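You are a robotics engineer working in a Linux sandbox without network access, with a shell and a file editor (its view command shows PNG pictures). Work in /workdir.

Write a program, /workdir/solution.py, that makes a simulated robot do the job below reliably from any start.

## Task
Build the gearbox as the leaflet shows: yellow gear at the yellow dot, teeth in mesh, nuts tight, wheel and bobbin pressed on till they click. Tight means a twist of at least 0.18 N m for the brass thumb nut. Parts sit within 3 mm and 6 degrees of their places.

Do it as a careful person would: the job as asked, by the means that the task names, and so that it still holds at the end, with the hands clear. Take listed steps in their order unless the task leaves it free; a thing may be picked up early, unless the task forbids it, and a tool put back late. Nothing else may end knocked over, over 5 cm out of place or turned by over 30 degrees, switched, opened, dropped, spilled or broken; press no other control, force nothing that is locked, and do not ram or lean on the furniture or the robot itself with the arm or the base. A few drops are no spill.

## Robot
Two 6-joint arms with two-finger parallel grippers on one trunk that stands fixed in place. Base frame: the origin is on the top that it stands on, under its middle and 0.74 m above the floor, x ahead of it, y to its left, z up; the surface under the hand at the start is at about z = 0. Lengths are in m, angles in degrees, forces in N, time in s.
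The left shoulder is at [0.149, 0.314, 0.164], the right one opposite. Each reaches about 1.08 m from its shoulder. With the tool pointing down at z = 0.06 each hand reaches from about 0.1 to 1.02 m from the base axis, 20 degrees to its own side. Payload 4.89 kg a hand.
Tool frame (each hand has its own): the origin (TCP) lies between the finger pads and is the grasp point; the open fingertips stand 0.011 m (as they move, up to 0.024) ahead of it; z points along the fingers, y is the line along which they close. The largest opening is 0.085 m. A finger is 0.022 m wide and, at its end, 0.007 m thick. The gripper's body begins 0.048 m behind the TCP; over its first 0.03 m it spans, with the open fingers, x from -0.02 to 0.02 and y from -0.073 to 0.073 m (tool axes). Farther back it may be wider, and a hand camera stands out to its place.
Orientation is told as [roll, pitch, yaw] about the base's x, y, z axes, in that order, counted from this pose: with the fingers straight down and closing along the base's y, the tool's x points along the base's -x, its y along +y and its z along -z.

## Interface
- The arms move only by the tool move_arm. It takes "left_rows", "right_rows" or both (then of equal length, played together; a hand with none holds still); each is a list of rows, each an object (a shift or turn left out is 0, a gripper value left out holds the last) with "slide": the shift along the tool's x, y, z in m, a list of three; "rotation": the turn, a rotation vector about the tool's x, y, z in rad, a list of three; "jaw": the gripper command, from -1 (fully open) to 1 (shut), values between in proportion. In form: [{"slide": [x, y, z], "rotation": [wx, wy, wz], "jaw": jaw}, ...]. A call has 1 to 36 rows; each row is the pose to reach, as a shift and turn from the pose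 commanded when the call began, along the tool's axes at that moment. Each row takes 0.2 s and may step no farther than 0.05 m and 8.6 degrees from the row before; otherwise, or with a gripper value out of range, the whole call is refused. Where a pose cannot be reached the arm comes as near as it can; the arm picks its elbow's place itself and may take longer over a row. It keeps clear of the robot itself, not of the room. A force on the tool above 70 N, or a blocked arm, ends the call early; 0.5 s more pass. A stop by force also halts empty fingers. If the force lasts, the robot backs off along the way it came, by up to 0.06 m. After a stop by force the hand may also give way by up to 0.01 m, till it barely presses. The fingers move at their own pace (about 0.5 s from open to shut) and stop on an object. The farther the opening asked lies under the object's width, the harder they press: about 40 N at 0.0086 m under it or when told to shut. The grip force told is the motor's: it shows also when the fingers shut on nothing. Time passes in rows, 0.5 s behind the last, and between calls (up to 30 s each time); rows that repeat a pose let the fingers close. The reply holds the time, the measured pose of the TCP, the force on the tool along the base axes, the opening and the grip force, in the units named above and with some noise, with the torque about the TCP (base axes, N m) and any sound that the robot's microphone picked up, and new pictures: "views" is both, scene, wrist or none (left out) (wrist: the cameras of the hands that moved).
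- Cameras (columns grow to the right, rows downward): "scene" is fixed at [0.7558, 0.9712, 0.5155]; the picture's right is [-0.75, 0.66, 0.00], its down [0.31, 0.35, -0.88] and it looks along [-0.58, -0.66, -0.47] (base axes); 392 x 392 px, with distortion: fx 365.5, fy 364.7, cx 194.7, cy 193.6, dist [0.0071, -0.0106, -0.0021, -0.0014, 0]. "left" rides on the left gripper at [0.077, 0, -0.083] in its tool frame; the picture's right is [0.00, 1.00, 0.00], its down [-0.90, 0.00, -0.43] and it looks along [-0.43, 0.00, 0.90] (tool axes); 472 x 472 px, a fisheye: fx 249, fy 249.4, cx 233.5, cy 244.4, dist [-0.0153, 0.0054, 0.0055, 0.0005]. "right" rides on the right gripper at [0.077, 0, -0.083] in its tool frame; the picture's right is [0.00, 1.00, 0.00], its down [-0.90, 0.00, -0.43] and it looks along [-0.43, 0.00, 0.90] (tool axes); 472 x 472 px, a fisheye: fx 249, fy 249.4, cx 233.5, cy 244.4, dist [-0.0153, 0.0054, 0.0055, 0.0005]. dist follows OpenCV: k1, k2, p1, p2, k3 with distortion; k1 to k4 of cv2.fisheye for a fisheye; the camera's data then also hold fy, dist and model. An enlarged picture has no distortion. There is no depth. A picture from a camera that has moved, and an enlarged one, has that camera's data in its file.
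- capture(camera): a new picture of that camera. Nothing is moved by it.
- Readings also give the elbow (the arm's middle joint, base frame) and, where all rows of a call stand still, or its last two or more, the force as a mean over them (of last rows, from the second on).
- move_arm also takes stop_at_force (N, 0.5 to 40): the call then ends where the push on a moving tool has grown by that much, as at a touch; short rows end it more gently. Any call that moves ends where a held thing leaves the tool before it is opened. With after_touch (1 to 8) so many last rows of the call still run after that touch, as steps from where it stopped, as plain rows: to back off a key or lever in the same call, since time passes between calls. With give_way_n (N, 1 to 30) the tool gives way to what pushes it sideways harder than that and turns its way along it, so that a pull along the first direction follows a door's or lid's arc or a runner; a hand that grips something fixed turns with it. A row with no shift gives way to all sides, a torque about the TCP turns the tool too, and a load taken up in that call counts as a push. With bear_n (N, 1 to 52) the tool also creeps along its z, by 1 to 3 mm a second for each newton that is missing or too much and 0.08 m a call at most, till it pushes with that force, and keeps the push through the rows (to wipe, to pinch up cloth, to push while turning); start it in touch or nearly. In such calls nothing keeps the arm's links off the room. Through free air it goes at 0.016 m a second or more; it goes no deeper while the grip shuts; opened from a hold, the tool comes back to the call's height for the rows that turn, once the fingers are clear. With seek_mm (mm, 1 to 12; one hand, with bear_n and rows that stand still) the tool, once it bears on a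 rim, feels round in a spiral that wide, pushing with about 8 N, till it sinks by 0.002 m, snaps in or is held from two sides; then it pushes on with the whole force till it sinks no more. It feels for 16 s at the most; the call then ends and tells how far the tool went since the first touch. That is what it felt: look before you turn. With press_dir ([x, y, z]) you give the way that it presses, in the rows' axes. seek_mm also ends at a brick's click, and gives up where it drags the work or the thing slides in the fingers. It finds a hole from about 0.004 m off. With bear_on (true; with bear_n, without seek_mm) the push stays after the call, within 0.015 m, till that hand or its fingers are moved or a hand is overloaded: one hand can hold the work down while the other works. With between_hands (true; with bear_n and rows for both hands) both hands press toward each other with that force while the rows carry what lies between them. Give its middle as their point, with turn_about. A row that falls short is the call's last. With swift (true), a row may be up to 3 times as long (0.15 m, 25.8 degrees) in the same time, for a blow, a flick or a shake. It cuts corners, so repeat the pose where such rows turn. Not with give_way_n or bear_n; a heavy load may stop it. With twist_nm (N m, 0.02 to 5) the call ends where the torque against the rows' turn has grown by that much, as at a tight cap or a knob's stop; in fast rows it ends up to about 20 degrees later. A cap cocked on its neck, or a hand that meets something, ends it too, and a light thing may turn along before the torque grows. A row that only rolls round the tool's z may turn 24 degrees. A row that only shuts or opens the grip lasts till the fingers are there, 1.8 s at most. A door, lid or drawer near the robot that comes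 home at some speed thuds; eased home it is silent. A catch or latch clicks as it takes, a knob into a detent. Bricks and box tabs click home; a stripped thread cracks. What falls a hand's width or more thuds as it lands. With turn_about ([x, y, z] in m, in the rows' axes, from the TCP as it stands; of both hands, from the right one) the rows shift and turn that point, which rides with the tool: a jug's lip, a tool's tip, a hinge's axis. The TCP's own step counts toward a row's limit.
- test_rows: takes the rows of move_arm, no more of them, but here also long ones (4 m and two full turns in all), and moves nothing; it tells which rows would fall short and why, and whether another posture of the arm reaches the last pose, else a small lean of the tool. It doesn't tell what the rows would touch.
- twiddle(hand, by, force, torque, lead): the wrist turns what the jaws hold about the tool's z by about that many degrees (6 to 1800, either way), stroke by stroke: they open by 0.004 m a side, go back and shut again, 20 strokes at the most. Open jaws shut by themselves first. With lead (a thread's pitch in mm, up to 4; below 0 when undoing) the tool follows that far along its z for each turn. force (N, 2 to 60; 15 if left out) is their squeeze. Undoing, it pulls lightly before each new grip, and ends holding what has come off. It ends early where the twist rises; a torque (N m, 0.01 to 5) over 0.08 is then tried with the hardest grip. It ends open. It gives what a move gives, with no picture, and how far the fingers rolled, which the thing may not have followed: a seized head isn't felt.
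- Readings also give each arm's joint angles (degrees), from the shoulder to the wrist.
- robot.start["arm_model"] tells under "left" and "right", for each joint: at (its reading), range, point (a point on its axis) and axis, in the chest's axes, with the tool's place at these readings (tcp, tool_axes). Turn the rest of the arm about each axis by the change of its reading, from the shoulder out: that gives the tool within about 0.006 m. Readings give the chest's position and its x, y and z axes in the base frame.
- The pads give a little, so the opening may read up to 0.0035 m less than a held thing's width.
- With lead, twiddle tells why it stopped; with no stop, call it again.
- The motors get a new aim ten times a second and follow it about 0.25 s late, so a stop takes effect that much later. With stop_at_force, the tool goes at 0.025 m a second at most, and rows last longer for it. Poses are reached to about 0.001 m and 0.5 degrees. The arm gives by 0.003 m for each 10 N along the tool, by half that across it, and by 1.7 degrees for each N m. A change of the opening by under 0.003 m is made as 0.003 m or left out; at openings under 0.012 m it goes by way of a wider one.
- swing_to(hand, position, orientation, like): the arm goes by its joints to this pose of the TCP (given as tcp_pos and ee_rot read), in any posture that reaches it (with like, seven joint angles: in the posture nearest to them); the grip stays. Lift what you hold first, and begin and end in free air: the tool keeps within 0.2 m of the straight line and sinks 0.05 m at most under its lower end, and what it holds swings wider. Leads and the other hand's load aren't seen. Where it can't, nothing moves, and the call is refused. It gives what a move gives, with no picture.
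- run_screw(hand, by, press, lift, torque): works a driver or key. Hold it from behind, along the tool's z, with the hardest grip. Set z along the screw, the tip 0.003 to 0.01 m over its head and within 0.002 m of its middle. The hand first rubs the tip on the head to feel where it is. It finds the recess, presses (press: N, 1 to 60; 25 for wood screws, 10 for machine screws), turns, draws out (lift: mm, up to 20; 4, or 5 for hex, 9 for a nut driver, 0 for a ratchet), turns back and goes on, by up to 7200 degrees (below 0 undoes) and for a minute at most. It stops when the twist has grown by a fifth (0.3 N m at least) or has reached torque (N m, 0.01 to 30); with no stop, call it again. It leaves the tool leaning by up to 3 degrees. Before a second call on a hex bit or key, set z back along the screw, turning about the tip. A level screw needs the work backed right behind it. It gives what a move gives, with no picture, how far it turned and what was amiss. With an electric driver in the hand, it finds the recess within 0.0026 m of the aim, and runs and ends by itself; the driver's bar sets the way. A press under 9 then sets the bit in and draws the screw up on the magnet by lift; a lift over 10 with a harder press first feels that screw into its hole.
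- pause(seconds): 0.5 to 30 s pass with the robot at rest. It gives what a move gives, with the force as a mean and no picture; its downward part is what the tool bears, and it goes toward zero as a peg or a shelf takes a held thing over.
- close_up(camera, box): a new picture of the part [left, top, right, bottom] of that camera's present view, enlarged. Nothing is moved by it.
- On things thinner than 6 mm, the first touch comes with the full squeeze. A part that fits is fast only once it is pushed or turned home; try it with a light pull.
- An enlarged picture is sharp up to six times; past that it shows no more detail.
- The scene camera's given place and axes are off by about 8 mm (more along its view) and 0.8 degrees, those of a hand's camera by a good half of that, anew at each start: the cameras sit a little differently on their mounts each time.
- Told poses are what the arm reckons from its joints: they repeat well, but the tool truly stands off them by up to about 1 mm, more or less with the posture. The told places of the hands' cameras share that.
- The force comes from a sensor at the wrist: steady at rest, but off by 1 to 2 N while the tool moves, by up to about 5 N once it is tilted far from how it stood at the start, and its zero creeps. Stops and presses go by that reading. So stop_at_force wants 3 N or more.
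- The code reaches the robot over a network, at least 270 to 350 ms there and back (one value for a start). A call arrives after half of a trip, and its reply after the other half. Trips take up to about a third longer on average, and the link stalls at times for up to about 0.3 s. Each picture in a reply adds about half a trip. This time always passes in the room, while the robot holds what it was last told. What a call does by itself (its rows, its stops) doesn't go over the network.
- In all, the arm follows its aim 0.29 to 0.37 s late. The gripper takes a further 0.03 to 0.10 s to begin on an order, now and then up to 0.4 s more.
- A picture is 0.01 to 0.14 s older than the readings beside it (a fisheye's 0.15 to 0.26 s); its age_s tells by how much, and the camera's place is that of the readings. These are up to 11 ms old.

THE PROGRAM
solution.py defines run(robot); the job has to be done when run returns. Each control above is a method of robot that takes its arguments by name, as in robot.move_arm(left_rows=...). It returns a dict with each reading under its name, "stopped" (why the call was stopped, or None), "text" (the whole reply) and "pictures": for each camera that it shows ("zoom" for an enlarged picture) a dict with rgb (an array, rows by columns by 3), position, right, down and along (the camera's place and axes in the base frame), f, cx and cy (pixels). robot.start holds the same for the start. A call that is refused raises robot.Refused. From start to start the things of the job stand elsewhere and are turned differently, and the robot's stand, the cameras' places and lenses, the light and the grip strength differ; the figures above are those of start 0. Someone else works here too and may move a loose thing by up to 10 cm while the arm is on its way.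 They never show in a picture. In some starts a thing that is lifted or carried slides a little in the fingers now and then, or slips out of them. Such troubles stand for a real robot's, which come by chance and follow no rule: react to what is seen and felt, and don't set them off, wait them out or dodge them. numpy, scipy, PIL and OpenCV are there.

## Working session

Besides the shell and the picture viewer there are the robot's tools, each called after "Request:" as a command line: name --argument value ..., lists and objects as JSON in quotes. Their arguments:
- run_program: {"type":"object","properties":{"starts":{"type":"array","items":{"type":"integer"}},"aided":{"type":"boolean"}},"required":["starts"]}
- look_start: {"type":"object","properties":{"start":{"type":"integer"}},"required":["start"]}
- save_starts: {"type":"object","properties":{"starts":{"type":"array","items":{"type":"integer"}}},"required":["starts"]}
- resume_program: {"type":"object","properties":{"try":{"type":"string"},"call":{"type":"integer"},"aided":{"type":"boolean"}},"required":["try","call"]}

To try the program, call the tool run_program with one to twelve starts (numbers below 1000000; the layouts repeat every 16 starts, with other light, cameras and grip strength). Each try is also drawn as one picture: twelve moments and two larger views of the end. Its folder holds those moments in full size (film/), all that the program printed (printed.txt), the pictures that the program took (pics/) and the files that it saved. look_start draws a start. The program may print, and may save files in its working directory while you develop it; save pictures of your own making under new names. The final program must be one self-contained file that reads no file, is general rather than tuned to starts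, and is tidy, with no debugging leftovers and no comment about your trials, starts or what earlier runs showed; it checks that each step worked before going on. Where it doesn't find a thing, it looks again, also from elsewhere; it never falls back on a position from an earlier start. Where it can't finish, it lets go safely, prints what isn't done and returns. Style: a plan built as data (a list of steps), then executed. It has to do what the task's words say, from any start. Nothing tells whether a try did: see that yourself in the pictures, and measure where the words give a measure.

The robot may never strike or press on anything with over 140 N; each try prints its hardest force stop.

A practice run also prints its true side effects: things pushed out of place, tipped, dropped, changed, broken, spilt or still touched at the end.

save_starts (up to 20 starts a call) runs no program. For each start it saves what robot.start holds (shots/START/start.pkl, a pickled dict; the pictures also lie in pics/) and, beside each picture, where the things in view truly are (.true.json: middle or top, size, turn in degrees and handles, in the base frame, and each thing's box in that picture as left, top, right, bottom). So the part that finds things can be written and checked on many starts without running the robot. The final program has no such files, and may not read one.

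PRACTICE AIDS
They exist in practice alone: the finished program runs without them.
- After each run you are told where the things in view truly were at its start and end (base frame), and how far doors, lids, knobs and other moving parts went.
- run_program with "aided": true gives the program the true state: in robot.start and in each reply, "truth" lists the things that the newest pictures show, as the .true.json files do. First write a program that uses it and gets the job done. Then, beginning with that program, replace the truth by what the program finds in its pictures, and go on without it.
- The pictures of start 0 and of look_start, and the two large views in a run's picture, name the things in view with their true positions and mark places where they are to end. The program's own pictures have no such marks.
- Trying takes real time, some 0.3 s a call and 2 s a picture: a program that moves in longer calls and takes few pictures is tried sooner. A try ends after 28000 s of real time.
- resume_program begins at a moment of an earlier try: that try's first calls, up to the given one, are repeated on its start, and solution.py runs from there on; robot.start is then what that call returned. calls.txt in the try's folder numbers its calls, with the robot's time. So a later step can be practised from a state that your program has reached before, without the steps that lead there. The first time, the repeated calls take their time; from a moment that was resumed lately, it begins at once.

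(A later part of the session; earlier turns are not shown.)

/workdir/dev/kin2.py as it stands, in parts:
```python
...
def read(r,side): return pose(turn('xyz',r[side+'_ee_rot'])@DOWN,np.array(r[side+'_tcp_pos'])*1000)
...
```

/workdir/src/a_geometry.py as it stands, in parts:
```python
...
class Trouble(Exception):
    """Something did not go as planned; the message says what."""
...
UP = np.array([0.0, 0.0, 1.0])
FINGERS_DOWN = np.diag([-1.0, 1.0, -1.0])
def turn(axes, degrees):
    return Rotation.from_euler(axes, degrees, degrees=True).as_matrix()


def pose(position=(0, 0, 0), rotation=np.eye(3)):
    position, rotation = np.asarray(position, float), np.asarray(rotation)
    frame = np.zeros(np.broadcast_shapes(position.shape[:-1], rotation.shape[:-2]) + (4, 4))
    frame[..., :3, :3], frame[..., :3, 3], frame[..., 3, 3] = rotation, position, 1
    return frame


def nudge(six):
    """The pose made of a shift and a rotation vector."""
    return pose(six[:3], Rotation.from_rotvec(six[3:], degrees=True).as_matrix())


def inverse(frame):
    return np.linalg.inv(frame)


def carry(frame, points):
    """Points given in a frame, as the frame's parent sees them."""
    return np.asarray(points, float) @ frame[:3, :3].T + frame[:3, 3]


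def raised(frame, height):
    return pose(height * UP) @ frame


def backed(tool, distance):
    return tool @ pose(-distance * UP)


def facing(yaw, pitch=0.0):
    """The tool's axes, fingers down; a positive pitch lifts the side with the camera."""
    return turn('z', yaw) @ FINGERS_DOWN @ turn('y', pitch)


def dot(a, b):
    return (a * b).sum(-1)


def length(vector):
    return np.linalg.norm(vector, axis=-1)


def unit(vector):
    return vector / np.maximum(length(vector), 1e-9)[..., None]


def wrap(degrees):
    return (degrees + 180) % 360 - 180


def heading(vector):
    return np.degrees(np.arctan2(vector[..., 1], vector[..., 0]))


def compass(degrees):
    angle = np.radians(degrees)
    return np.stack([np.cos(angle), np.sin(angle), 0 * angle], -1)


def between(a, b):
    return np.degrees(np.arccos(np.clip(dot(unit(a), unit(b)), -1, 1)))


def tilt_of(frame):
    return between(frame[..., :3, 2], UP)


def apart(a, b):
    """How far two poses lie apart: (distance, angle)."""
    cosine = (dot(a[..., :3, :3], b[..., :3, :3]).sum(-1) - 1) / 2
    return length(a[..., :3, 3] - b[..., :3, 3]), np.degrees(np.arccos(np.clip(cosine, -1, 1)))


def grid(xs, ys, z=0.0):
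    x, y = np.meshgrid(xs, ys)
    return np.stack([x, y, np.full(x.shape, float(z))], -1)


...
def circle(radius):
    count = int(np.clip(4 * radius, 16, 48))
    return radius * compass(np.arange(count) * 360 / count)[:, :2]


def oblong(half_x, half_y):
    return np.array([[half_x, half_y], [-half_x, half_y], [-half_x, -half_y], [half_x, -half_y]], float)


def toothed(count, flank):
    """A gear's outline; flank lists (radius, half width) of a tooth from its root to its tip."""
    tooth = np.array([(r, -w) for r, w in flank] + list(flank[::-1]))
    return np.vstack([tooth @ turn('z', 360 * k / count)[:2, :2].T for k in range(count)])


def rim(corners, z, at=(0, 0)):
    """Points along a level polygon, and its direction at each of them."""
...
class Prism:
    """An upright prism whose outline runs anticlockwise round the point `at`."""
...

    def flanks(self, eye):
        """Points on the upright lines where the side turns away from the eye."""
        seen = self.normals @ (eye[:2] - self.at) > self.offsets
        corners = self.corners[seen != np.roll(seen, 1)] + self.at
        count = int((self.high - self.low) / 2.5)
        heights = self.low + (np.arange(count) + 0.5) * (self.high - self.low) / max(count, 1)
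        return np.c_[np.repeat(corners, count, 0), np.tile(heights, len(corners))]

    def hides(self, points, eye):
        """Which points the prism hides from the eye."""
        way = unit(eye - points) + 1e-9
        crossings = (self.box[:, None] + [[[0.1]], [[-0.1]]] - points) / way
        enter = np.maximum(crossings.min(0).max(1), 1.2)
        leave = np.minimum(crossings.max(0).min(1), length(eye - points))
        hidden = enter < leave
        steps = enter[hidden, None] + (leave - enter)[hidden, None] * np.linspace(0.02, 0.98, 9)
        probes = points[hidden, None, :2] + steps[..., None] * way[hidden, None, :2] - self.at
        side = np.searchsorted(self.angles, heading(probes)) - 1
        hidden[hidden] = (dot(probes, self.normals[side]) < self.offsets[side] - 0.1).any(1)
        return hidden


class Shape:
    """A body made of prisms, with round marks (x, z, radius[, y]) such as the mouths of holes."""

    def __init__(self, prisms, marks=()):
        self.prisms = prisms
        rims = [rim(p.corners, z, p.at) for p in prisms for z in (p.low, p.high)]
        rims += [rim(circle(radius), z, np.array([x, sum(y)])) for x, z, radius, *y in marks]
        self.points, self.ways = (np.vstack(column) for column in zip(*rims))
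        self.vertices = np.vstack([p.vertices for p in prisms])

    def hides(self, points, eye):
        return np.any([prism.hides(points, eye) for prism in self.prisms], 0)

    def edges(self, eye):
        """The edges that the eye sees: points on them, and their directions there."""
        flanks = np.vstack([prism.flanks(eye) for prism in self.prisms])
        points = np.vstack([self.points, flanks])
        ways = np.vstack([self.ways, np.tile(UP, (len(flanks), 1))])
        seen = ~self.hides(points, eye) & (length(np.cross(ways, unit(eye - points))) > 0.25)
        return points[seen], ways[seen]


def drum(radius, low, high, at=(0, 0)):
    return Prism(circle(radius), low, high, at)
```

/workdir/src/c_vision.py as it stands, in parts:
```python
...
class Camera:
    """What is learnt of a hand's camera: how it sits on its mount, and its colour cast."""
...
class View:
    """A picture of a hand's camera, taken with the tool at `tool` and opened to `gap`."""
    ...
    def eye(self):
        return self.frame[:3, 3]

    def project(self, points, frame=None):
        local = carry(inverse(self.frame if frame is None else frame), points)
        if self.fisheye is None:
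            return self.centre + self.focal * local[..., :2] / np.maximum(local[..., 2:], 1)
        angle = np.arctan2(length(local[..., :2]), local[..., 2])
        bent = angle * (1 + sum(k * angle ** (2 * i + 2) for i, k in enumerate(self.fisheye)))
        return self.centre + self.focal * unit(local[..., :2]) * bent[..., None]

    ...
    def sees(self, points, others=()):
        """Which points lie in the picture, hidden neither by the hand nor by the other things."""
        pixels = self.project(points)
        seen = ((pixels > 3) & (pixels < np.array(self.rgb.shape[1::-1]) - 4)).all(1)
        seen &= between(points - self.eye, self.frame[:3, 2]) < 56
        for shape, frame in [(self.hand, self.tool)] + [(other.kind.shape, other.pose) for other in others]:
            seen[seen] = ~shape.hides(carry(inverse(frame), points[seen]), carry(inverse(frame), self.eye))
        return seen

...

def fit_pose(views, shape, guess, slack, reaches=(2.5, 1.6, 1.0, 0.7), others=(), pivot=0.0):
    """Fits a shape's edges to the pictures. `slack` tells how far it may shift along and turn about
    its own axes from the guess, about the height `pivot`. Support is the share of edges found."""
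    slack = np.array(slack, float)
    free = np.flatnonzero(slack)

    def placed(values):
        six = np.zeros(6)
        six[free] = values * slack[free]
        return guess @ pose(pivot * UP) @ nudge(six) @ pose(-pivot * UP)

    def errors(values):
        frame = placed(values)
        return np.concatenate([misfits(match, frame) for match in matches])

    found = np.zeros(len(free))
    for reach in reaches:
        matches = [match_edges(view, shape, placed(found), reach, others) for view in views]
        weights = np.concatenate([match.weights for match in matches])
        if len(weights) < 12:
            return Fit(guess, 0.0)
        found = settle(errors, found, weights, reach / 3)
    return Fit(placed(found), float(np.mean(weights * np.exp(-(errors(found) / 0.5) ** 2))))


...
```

```bash
cd /workdir && python3 - <<'EOF'
import re
p='src/a_geometry.py';s=open(p).read()
s=s.replace('''def carry(frame, points):
    """Points given in a frame, as the frame's parent sees them."""
    return np.asarray(points, float) @ frame[:3, :3].T + frame[:3, 3]
''','''def carry(frame, points):
    """Points given in a frame, as the frame's parent sees them."""
    return np.asarray(points, float) @ frame[:3, :3].T + frame[:3, 3]


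def carry_each(frames, points):
    return np.einsum('nij,kj->nki', frames[:, :3, :3], points) + frames[:, None, :3, 3]


def spun(degrees, axis='z'):
    """Poses turned about one axis by each of these angles."""
    return pose(rotation=turn(axis, np.asarray(degrees, float)[..., None]))


def combined(*choices):
    """Every product of one pose from each of the arrays."""
    frames = np.eye(4)[None]
    for choice in choices:
        frames = (frames[:, None] @ choice.reshape(1, -1, 4, 4)).reshape(-1, 4, 4)
    return frames
''')
s=s.replace('''def raised(frame, height):
    return pose(height * UP) @ frame
''','''def raised(frame, height):
    return pose(np.multiply.outer(height, UP)) @ frame
''')
s=s.replace('''def facing(yaw, pitch=0.0):
    """The tool's axes, fingers down; a positive pitch lifts the side with the camera."""
    return turn('z', yaw) @ FINGERS_DOWN @ turn('y', pitch)
''','''def facings(yaws, pitches=0):
    """The tool with its fingers down, at each yaw and pitch; a pitch over 0 lifts the camera's side."""
    return combined(spun(yaws), pose(rotation=FINGERS_DOWN), spun(pitches, 'y'))


def lean_of(axis):
    """The shortest turn that takes the upright to this direction."""
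    return Rotation.from_rotvec(unit(np.cross(UP, axis) + [1e-9, 0, 0]) * between(UP, axis), degrees=True)
''')
s=s.replace('''def grid(xs, ys, z=0.0):''','''def off_line(points, start, end):
    """How far points lie from the stretch between start and end."""
    share = np.clip(dot(points - start, end - start) / dot(end - start, end - start), 0, 1)
    return length(points - start - share[..., None] * (end - start))


def grid(xs, ys, z=0.0):''')
s=s.replace('''def toothed(count, flank):
    """A gear's outline; flank lists (radius, half width) of a tooth from its root to its tip."""
    tooth = np.array([(r, -w) for r, w in flank] + list(flank[::-1]))
    return np.vstack([tooth @ turn('z', 360 * k / count)[:2, :2].T for k in range(count)])
''','''def toothed(count, first, flank):
    """A gear's outline with a tooth at the angle `first`; flank lists a tooth's (radius, half width)."""
    tooth = np.array([(r, -w) for r, w in flank] + list(flank[::-1]))
    return np.vstack([tooth @ turn('z', first + 360 * k / count)[:2, :2].T for k in range(count)])
''')
s=s.replace('''    def flanks(self, eye):''','''    def distance(self, points):
        """How far points lie outside the prism; teeth count as a full round."""
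        beyond = np.abs(points - self.box.mean(0)) - (self.box[1] - self.box[0]) / 2
        if len(self.corners) > 4:
            beyond = np.stack([length(points[..., :2] - self.at) - self.radius, beyond[..., 2]], -1)
        return length(np.maximum(beyond, 0)) + np.minimum(beyond.max(-1), 0)

    def flanks(self, eye):''')
s=s.replace('''    def hides(self, points, eye):
        return np.any([prism''','''    def distance(self, points):
        return np.min([prism.distance(points) for prism in self.prisms], 0)

    def hides(self, points, eye):
        return np.any([prism''')
s=s.replace('''        rims = [rim(p.corners, z, p.at) for p in prisms for z in (p.low, p.high)]
        rims += [rim(circle(radius), z, np.array([x, sum(y)])) for x, z, radius, *y in marks]''','''        rims = [rim(p.corners, z, p.at) for p in prisms for z in (p.low, p.high)]
        rims += [rim(circle(radius), z, np.array([x, y])) for x, y, z, radius in marks]''')
s=s.replace("with round marks (x, z, radius[, y])","with round marks (x, y, z, radius)")
s+='''

def block(half_x, half_y, low, high, at=(0, 0)):
    return Prism(oblong(half_x, half_y), low, high, at)


# A shape at a pose.
Thing = namedtuple('Thing', 'shape pose')
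'''
open(p,'w').write(s)

p='src/c_vision.py';s=open(p).read()
s=s.replace("[(self.hand, self.tool)] + [(other.kind.shape, other.pose) for other in others]","[Thing(self.hand, self.tool), *others]")
s=s.replace('''def fit_pose(views, shape, guess, slack, reaches=(2.5, 1.6, 1.0, 0.7), others=(), pivot=0.0):
    """Fits a shape's edges to the pictures. `slack` tells how far it may shift along and turn about
    its own axes from the guess, about the height `pivot`. Support is the share of edges found."""
    slack = np.array(slack, float)
    free = np.flatnonzero(slack)
''','''def fit_pose(views, shape, guess, slack, others=(), about=None, reaches=(2.0, 1.4, 1.0, 0.7)):
    """Fits a shape's edges to the pictures. `slack` tells how far it may shift along and turn about
    the axes of the frame `about`, or else its own. Support is the share of its edges that are found."""
    about = guess if about is None else about
    relative = inverse(about) @ guess
    slack = np.array(slack, float)
    free = np.flatnonzero(slack)
''')
s=s.replace("return guess @ pose(pivot * UP) @ nudge(six) @ pose(-pivot * UP)","return about @ nudge(six) @ relative")
open(p,'w').write(s)
EOF
cat > src/b_kit.py <<'EOF'

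# ------------------------------------------------------------------------------------- the kit

BOARD_HALF = (310, 110)
BOARD_TOP = 14
PLATE_TOP = 30
BASE_ON_BOARD = (0, -35)
RACK_ON_BOARD = (-230, 70)
BAR_ON_BOARD = (0, 70)
BOARD = Shape([block(*BOARD_HALF, -20, BOARD_TOP), block(60, 14, 0, 30, RACK_ON_BOARD)])
LEAFLET = Shape([block(215, 70, -80, 310, (0, 70))])
LEAFLET_ON_BOARD = pose((0, 120, 0), turn('x', -29))

# The gearbox's frame: the origin lies in the middle of the plate's top, the yellow dot toward -x.
INPUT, MIDDLE, OUTPUT = -52.5, -7.5, 37.5
STUDS = (-100, 100)
DOT = (-78, -25.9, 0)
BASE = Shape([block(114, 38, -16, 0)] + [drum(9, 0, 38.5, (x, 0)) for x in STUDS]
             + [drum(3, 38.5, 59.5, (x, 0)) for x in STUDS],
             [(x, 0, -0.5, 5.15) for x in (INPUT, MIDDLE, OUTPUT)] + [(*DOT, 5.05)])

BIG_WHEEL = toothed(20, 9, [(26.2, 2.3), (29.5, 2.1), (32.3, 1.0)])
PINION = toothed(10, 0, [(11.3, 2.0), (14.5, 2.3), (17.4, 0.8)])


class Part(Shape):
    """A kind of part. Its frame has the origin in the middle of its foot and z along its axis.

    band    where the fingers may take it: width, lowest and highest point
    tips    the height of the fingertips in the straight grip from above
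    rights  the lean from which it sinks back onto its foot by itself
    period  the least turn about the axis that leaves it as it was; 0 if it is round
    even    whether either end may be its foot
    """

    def __init__(self, name, colour, height, prisms, marks, band, tips, rights, period=0, even=False):
        super().__init__(prisms, marks)
        self.name, self.colour, self.height = name, colour, height
        self.band, self.tips, self.rights, self.period, self.even = band, tips, rights, period, even
        self.width = band[0]
        self.middle = height / 2 * UP
        self.extent = length(self.vertices - self.middle).max()


def bore(*heights, radius=5.2):
    return [(0, 0, z, radius) for z in heights]


AXLE = Part('steel axle', 'steel', 60, [drum(5, 0.7, 59.3)], [],
            band=(10, 34, 60), tips=38, rights=0, even=True)
SPACER = Part('white spacer', 'white', 12, [drum(9, 0.3, 11.7)], bore(0.7, 11.3),
              band=(18, 0, 12), tips=2.5, rights=25, even=True)
BLUE = Part('blue double gear', 'blue', 26,
            [Prism(BIG_WHEEL, 0.7, 9.7), Prism(PINION, 9.7, 23), drum(8.2, 23, 25.7)], bore(0.8, 25.4),
            band=(34, 11, 24), tips=12.5, rights=15, period=36)
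RED = Part('large red gear', 'red', 47, [Prism(BIG_WHEEL, 0.5, 9.5), drum(9, 9.5, 46.2)], bore(0.8, 46.2),
           band=(18, 23, 47), tips=25, rights=15, period=18)
YELLOW = Part('small yellow gear', 'yellow', 59, [Prism(PINION, 0.5, 9.5), drum(9, 9.5, 58.3)], bore(0.8, 58.2),
              band=(18, 33, 59), tips=35, rights=5, period=36)
BAR = Part('teal bridge bar', 'teal', 8, [block(114, 16, 0, 8)],
           [(x, 0, 7, radius) for x, radius in
            ((STUDS[0], 3.5), (INPUT, 9.3), (MIDDLE, 5.3), (OUTPUT, 9.3), (STUDS[1], 3.5))],
           band=(32, 0, 8), tips=-3, rights=3, period=360)
NUT = Part('brass thumb nut', 'yellow', 16, [drum(7.5, 0.5, 5), drum(13.1, 5.5, 15.3)], bore(0.7, 15.3, radius=3.3),
           band=(26, 5, 16), tips=4, rights=10)
WHEEL = Part('black hand wheel', 'black', 18, [drum(17.1, 0.3, 17.2)], bore(0.8, radius=9.2),
             band=(34, 0, 18), tips=3, rights=20)
BOBBIN = Part('green bobbin', 'green', 30, [drum(19, 0.3, 2.6), drum(13, 2.6, 27.4), drum(19, 27.4, 29.6)],
              bore(0.8, radius=9.2), band=(38, 0, 30), tips=1.5, rights=15)

# One step fits one part at x in the gearbox's frame. Its foot first meets the gearbox at the height
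# `mouth` and ends at `seat`; `way` names the method of Job that takes it from the one to the other.
Step = namedtuple('Step', 'label part x mouth seat way')

PLAN = [
    Step('axle at the yellow dot', AXLE, INPUT, 0, -12, 'slide_on'),
    Step('middle axle', AXLE, MIDDLE, 0, -12, 'slide_on'),
    Step('far axle', AXLE, OUTPUT, 0, -12, 'slide_on'),
    Step('spacer on the far axle', SPACER, OUTPUT, 48, 0, 'slide_on'),
    Step('blue gear on the middle axle', BLUE, MIDDLE, 48, 0, 'slide_on'),
    Step('red gear in mesh on the far axle', RED, OUTPUT, 48, 12, 'slide_on'),
    Step('yellow gear in mesh at the yellow dot', YELLOW, INPUT, 48, 0, 'slide_on'),
    Step('spacer on the blue gear', SPACER, MIDDLE, 48, 26, 'slide_on'),
    Step('bridge bar on the posts', BAR, 0, 60, 39, 'slide_on'),
    Step('nut tight at the yellow dot', NUT, STUDS[0], 60, 47, 'screw_on'),
    Step('far nut tight', NUT, STUDS[1], 60, 47, 'screw_on'),
    Step('bobbin clicked onto the red gear', BOBBIN, OUTPUT, 59, 49, 'press_on'),
    Step('hand wheel clicked onto the yellow gear', WHEEL, INPUT, 59, 49, 'press_on'),
]


def middle_of(thing):
    return carry(thing.pose, thing.shape.middle)


# ------------------------------------------------------------------------------------ the hand

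PAD_HALF_WIDTH = 11
PAD_LENGTH = 36


def tip_reach(gap):
    """How far the fingertips stand ahead of the TCP at an opening."""
    return np.interp(gap, [0, 17, 30, 42.5, 55, 68.4, 85], [24, 24.2, 23.6, 22.1, 20, 16.7, 10.8])


def hand_shape(gap):
    """What the hand's camera sees of the hand, in the tool's frame."""
    tip = tip_reach(gap)
    prisms = [block(21, 40, -80, -46)]
    for side in (-1, 1):
        prisms.append(block(12.5, 7.5, tip - 40, tip + 1.5, (0, side * (gap / 2 + 7))))
        prisms.append(block(21, 36, -80, tip - 36, (0, side * (gap / 2 + 28))))
    return Shape(prisms)


def hand_balls(gap):
    """The hand as balls (x, y, z, radius) in the tool's frame, with a margin on all but the fingers."""
    tip, half = tip_reach(gap), gap / 2
    balls = [(0, 0, -115, 43), (0, 0, -150, 43), (0, 0, -195, 46), (80, 0, -93, 28), (55, 0, -108, 14)]
    for side in (-1, 1):
        for back, thick in ((0, 7), (7, 13.5), (19, 13.5), (31, 13.5)):
            balls += [(x * PAD_HALF_WIDTH, side * (half + y), tip - back, 0) for x in (-1, 0, 1) for y in (0, thick)]
        balls += [(x, side * (half + y), tip - 48, 14) for x in (-5, 5) for y in (4, 19)]
        balls += [(0, side * (half / 2 + 39), tip / 2 - 60, 18), (0, side * 60, -72, 18),
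                  (0, side * 15, -68, 24), (-57, side * 15, -78, 5), (-57, side * 15, -122, 5)]
    return np.array(balls, float)
EOF
cat > src/d_arm.py <<'EOF'

# ------------------------------------------------------------------------------- room and arms

TRUNK = [Thing(Shape([block(90, 50, 0, 110, (-22, 0))]), pose()),
         Thing(Shape([drum(35, 0, 850)]), pose((-10, 0, 100), turn('y', -12.7)))]
COLUMN = Shape([drum(76, -164, 66)])


class Room:
    """What is known of the things round the robot."""

    def __init__(self):
        self.fixed = list(TRUNK)
        self.board = None
        self.base = None
        self.loose = []
        self.fitted = {}

    def things(self):
        things = self.fixed + self.loose
        if self.board is not None:
            things += [Thing(BOARD, self.board), Thing(LEAFLET, self.board @ LEAFLET_ON_BOARD)]
        if self.base is not None:
            things += [Thing(BASE, self.base)] + self.fitted_things()
        return things

    def fitted_things(self):
        return [Thing(step.part, self.base @ place) for step, place in self.fitted.items()]

    def forget(self, thing):
        self.loose = [other for other in self.loose if other is not thing]

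    def clearance(self, centres, radii):
        """For each row of balls, how far it stays from the table and from the things on it."""
        free = centres[..., 2]
        for shape, frame in self.things():
            free = np.minimum(free, shape.distance(carry(inverse(frame), centres)))
        return (free - radii).min(-1)


class Arm:
    """One arm with its hand and camera."""

    WRIST, WRIST_LINK, SIDEWAYS, UPPER_ARM, FOREARM = 242, 100, 134, 425, 392
    ROW_SHIFT, ROW_TURN = 42, 7.5

    def __init__(self, robot, side, room):
        self.robot, self.side, self.room = robot, side, room
        self.reading = dict(robot.start)
        self.foot = 1000 * np.add(robot.start['chest position'], robot.start['arm_model'][side]['point'][0])
        self.outward = np.sign(self.foot[1])
        self.camera = Camera()
        self.first_view = View(robot.start['pictures'][side], self.camera, self.tool, self.gap)
        self.lens = inverse(self.tool) @ self.first_view.told
        self.load = None
        self.shunned = []
        room.fixed.append(Thing(COLUMN, pose(self.foot)))

    # Readings

    @property
    def tool(self):
        return pose(1000 * np.array(self.reading[self.side + '_tcp_pos']),
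                    turn('xyz', self.reading[self.side + '_ee_rot']) @ FINGERS_DOWN)

    @property
    def gap(self):
        return 1000 * self.reading[self.side + '_finger_gap']

    @property
    def held(self):
        """The part in the hand, where it is in the room."""
        return Thing(self.load.shape, self.tool @ self.load.pose)

    def call(self, control, **arguments):
        try:
            reply = getattr(self.robot, control)(**arguments)
        except self.robot.Refused as refusal:
            raise Trouble(f'{control} was refused: {refusal}')
        self.reading.update(reply)
        return reply

    # What the arm can do

    def swing(self, tools):
        """The heading of the plane in which the arm folds, and how far out in it the wrist lies."""
        wrist = backed(tools, self.WRIST)[..., :3, 3] - self.foot
        out = np.sqrt(np.maximum(length(wrist[..., :2]) ** 2 - self.SIDEWAYS ** 2, 0))
        return wrap(heading(wrist) + self.outward * np.degrees(np.arctan2(self.SIDEWAYS, out))), out

    def posture(self, tools):
        """For each pose: whether the joints allow it, the roll of the wrist, and points on the links."""
        swing, out = self.swing(tools)
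        ahead, aside = compass(swing), -self.outward * compass(swing + 90)
        link = unit(self.outward * np.cross(aside, tools[:, :3, 2]))
        wrist = backed(tools, self.WRIST)[:, :3, 3]
        knuckle = wrist - self.WRIST_LINK * link
        far, high = dot(knuckle - self.foot, ahead), knuckle[:, 2] - self.foot[2]
        span = np.hypot(far, high)
        rise = np.arctan2(high, far) + np.arccos(np.clip(
            (span ** 2 + self.UPPER_ARM ** 2 - self.FOREARM ** 2) / (2 * self.UPPER_ARM * span), -1, 1))
        elbow = self.foot + self.UPPER_ARM * (np.cos(rise)[:, None] * ahead + np.sin(rise)[:, None] * UP)
        roll = np.degrees(np.arctan2(-dot(tools[:, :3, 1], link), -dot(tools[:, :3, 0], link)))
        allowed = ((out > 50) & (span > 175) & (span < 795) & (np.degrees(rise) < 140)
                   & (np.abs(swing) < 165) & (np.abs(roll) < 168))
        forearm = knuckle - 127 * aside
        links = np.stack([wrist, knuckle, (knuckle + forearm) / 2, forearm, 0.75 * forearm + 0.25 * elbow], 1)
        bones = [(self.foot * [1, 1, 0], self.foot, 65), (self.foot, self.foot + 138 * aside[:, None], 60),
                 (self.foot + 138 * aside[:, None], (elbow + 138 * aside)[:, None], 55)]
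        hand = hand_balls(60)
        balls = np.concatenate([carry_each(tools, hand[:, :3]), links], 1)
        radii = np.r_[hand[:, 3], 50, 45, 45, 45, 40]
        for start, end, radius in bones:
            allowed &= (off_line(balls, start, end) - radii - radius).min(1) > 30
        return allowed, roll, links

    def clearance(self, tools, gap=None, laden=True):
        """How far hand, load and wrist stay from everything at each pose; below 0 where it is out of reach."""
        balls = hand_balls(self.gap if gap is None else gap)
        if laden and self.load:
            outline = self.load.shape.points[::1 + len(self.load.shape.points) // 60]
            balls = np.vstack([balls, np.c_[carry(self.load.pose, outline), np.zeros(len(outline))]])
        allowed, _, links = self.posture(tools)
        centres = np.concatenate([carry_each(tools[allowed], balls[:, :3]), links[allowed]], 1)
        free = np.full(len(tools), -100.0)
        free[allowed] = self.room.clearance(centres, np.r_[balls[:, 3], [60] * links.shape[1]])
        return free

    def effort(self, tools):
        """What it costs to go to each pose: the way there, and much more if the like has failed before."""
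        rolls = self.posture(np.concatenate([self.tool[None], tools]))[1]
        cost = apart(tools, self.tool)[0] / 5 + np.abs(rolls[1:] - rolls[0]) + tilt_of(tools @ spun(180, 'x'))
        for failed in self.shunned:
            distance, angle = apart(tools, failed)
            cost += 1000 * ((distance < 25) & (angle < 35))
        return cost

    # Routes

    def polar(self, tool):
        """A pose in the terms in which the arm moves best: swing, reach, height, lean and roll."""
        swing, out = self.swing(tool)
        rotation = turn('z', -swing) @ tool[:3, :3] @ FINGERS_DOWN
        lean = lean_of(rotation[:, 2])
        return np.array([swing, out, tool[2, 3], *lean.as_rotvec()[:2], heading(lean.inv().apply(rotation[:, 0]))])

    def from_polar(self, rows):
        swing, out, height, lean_x, lean_y, roll = rows.T
        lean = pose(rotation=Rotation.from_rotvec(np.c_[lean_x, lean_y, 0 * roll]).as_matrix())
        tools = spun(swing) @ lean @ facings(roll)
        wrist = self.foot + out[:, None] * compass(swing) - self.outward * self.SIDEWAYS * compass(swing + 90)
        tools[:, :3, 3] = wrist + self.WRIST * tools[:, :3, 2]
        tools[:, 2, 3] = height
        return tools

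    def in_rows(self, path):
        """Thins a finely drawn path out to the poses of rows."""
        distance, angle = apart(path[1:], path[:-1])
        cost = np.cumsum(np.maximum(distance / self.ROW_SHIFT, angle / self.ROW_TURN))
        marks = np.linspace(0, cost[-1], int(np.ceil(cost[-1] - 0.01)) + 1)[1:]
        return path[1:][np.minimum(np.searchsorted(cost, marks), len(cost) - 1)]

    def route(self, goal):
        """A free way to the goal, up, across and down; None if there is none."""
        start, end = self.polar(self.tool), self.polar(goal)
        margin = min(15, self.clearance(np.array([self.tool, goal])).min() - 1)
        hang = tip_reach(self.gap)
        if self.load:
            hang = max(hang, carry(self.load.pose, self.load.shape.vertices)[:, 2].max())
        for height in hang + np.array([90, 115, 145, 190, 250, 320]):
            corners = np.array([start, start, end, end])
            corners[1:3, 2] = np.maximum(corners[1:3, 2], height)
            legs = [self.from_polar(np.linspace(a, b, 1000)) for a, b in zip(corners, corners[1:])]
            checked = np.concatenate([legs[0][::200], legs[1][::16], legs[2][::200]])
            if self.clearance(checked).min() > max(margin, -50) and np.abs(np.diff(self.posture(checked)[1])).max() < 90:
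                return np.concatenate([self.in_rows(leg) for leg in legs])
        return None

    # Moves

    def play(self, poses, gap=None, **options):
        """Takes the tool through these poses, a row each, and gives the last reply."""
        origin = self.tool
        for first in range(0, len(poses), 20):
            steps = inverse(origin) @ poses[first:first + 20]
            rows = [{'slide': list(step[:3, 3] / 1000), 'rotation': list(Rotation.from_matrix(step[:3, :3]).as_rotvec())}
                    for step in steps]
            if gap is not None:
                rows[0]['jaw'] = float(np.clip(1 - gap / 42.5, -1, 1))
            reply = self.call('move_arm', **{self.side + '_rows': rows}, **options)
            if reply['stopped']:
                break
            origin = origin @ steps[-1]
        return reply

    def line(self, goal, pace):
        """The poses on the straight way to the goal, `pace` mm apart."""
        distance, angle = apart(self.tool, goal)
        step = inverse(self.tool) @ goal
        six = np.r_[step[:3, 3], Rotation.from_matrix(step[:3, :3]).as_rotvec(degrees=True)]
        count = int(max(distance / pace, angle / self.ROW_TURN)) + 1
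        return np.array([self.tool @ nudge(six * (k + 1) / count) for k in range(count)])

    def arrive(self, poses, gap=None):
        """Plays the poses, lets the tool settle and makes sure that it got there."""
        stopped = self.play(np.concatenate([poses, poses[-1:]]), gap)['stopped']
        distance, angle = apart(self.tool, poses[-1])
        if stopped or distance > 4 or angle > 3:
            self.shunned.append(poses[-1])
            raise Trouble(f'a move did not arrive ({stopped or "it fell short"})')

    def move(self, goal, pace=25):
        self.arrive(self.line(goal, pace))

    def travel(self, goals, costs, gap=None):
        """Goes to the cheapest of the goals to which there is a free way, and tells which that was."""
        for index in np.argsort(costs)[:25]:
            route = self.route(goals[index]) if np.isfinite(costs[index]) else None
            if route is not None:
                self.arrive(np.concatenate([route, goals[index][None]]), gap)
                return index
        raise Trouble('there is no free way to where the hand is needed')

    def feel(self, goal, force, pace=4):
        """Goes straight toward the goal till the tool meets this force; tells whether it did."""
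        return bool(self.play(self.line(goal, pace), stop_at_force=force)['stopped'])

    def set_gap(self, gap):
        self.play(self.tool[None], gap)

    def park(self):
        goals = pose(self.foot * [1, 1, 0] + (340, self.outward * 130, 350)) @ facings(np.arange(-90, 91, 30))
        self.travel(goals, self.effort(goals))

    # Pictures

    def look_from(self, point, distance, yaw=None, pitch=0, unlike=()):
        """Aims the camera at a point: if it can, with this yaw and pitch and not as the views `unlike` did."""
        goals = pose(point) @ facings(np.arange(0, 360, 15) + (yaw or 0), (-20, 0, 12, 25, 40))
        goals = goals @ pose(-carry(self.lens, distance * UP))
        eyes = (goals @ self.lens)[:, :3, 3]
        costs = self.effort(goals)
        if yaw is not None:
            costs += 10 * apart(goals, facings(yaw, pitch)[0])[1]
        for view in unlike:
            costs += 30 * np.maximum(36 - between(eyes - point, view.eye - point), 0)
        self.travel(goals, np.where(self.clearance(goals) > 15, costs, np.inf))

    def wide_view(self):
        picture = self.call('capture', camera=self.side)['pictures'][self.side]
        return View(picture, self.camera, self.tool, self.gap)

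    def close_view(self, point, radius):
        """An enlarged picture of what lies within this radius of a point."""
        frame = self.tool @ self.lens @ self.camera.mount
        side = len(self.first_view.rgb) - 1
        half = int(np.clip(self.first_view.focal[0] * np.arctan2(radius, length(point - frame[:3, 3])), 40, 190))
        u, v = (int(value) for value in np.clip(self.first_view.project(point, frame), half, side - half))
        reply = self.call('close_up', camera=self.side, box=[u - half, v - half, u + half, v + half])
        return View(reply['pictures']['zoom'], self.camera, self.tool, self.gap)
EOF
```

```text
(no output)
```

```bash
cd /workdir && python3 - <<'EOF'
import json,glob
d=json.load(open('shots/8/pics/000_scene.true.json'))
for t in d['things']: print({k:v for k,v in t.items() if k!='box'})
print([k for k in d])
EOF
```

```text
{'name': 'steel axle', 'centre': [0.148, -0.014, 0.048], 'size': [0.01, 0.01, 0.06], 'yaw': -45.0, 'tilt': 0, 'foot_top_z': [0.018, 0.078]}
{'name': 'steel axle', 'centre': [0.18, -0.046, 0.048], 'size': [0.01, 0.01, 0.06], 'yaw': -45.0, 'tilt': 0, 'foot_top_z': [0.018, 0.078]}
{'name': 'steel axle', 'centre': [0.212, -0.078, 0.048], 'size': [0.01, 0.01, 0.06], 'yaw': -45.0, 'tilt': 0, 'foot_top_z': [0.018, 0.078]}
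{'name': 'small yellow gear', 'centre': [0.166, -0.138, 0.044], 'size': [0.035, 0.034, 0.059], 'yaw': -45.0, 'tilt': 0, 'foot_top_z': [0.014, 0.073]}
{'name': 'blue double gear', 'centre': [0.463, -0.35, 0.027], 'size': [0.064, 0.064, 0.026], 'yaw': -45.0, 'tilt': 0, 'foot_top_z': [0.014, 0.04]}
{'name': 'white spacer', 'centre': [0.289, -0.476, 0.006], 'size': [0.018, 0.017, 0.012], 'yaw': -92.0, 'tilt': 0, 'foot_top_z': [0.0, 0.012]}
{'name': 'white spacer', 'centre': [0.091, -0.134, 0.02], 'size': [0.018, 0.017, 0.012], 'yaw': 96.0, 'tilt': 0, 'foot_top_z': [0.014, 0.026]}
{'name': 'large red gear', 'centre': [0.468, -0.454, 0.038], 'size': [0.064, 0.064, 0.047], 'yaw': -45.0, 'tilt': 0, 'foot_top_z': [0.014, 0.061]}
{'name': 'teal bridge bar', 'centre': [0.343, -0.209, 0.03], 'size': [0.228, 0.032, 0.008], 'yaw': -45.0, 'tilt': 0, 'foot_top_z': [0.026, 0.034]}
{'name': 'brass thumb nut', 'centre': [0.111, -0.214, 0.022], 'size': [0.026, 0.025, 0.016], 'yaw': 131.0, 'tilt': 0, 'foot_top_z': [0.014, 0.03]}
{'name': 'brass thumb nut', 'centre': [0.398, -0.498, 0.022], 'size': [0.026, 0.025, 0.016], 'yaw': 27.0, 'tilt': 0, 'foot_top_z': [0.014, 0.03]}
{'name': 'black hand wheel', 'centre': [0.106, -0.078, 0.023], 'size': [0.034, 0.034, 0.018], 'yaw': -45.0, 'tilt': 0, 'foot_top_z': [0.014, 0.032]}
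{'name': 'green bobbin', 'centre': [0.541, -0.399, 0.029], 'size': [0.038, 0.038, 0.03], 'yaw': -45.0, 'tilt': 0, 'foot_top_z': [0.014, 0.044]}
{'name': 'gearbox leaflet', 'centre': [0.431, -0.064, 0.133], 'size': [0.42, 0.193, 0.265], 'yaw': -46.0, 'tilt': 0, 'foot_top_z': [0.0, 0.265]}
['time_s', 'things']
```

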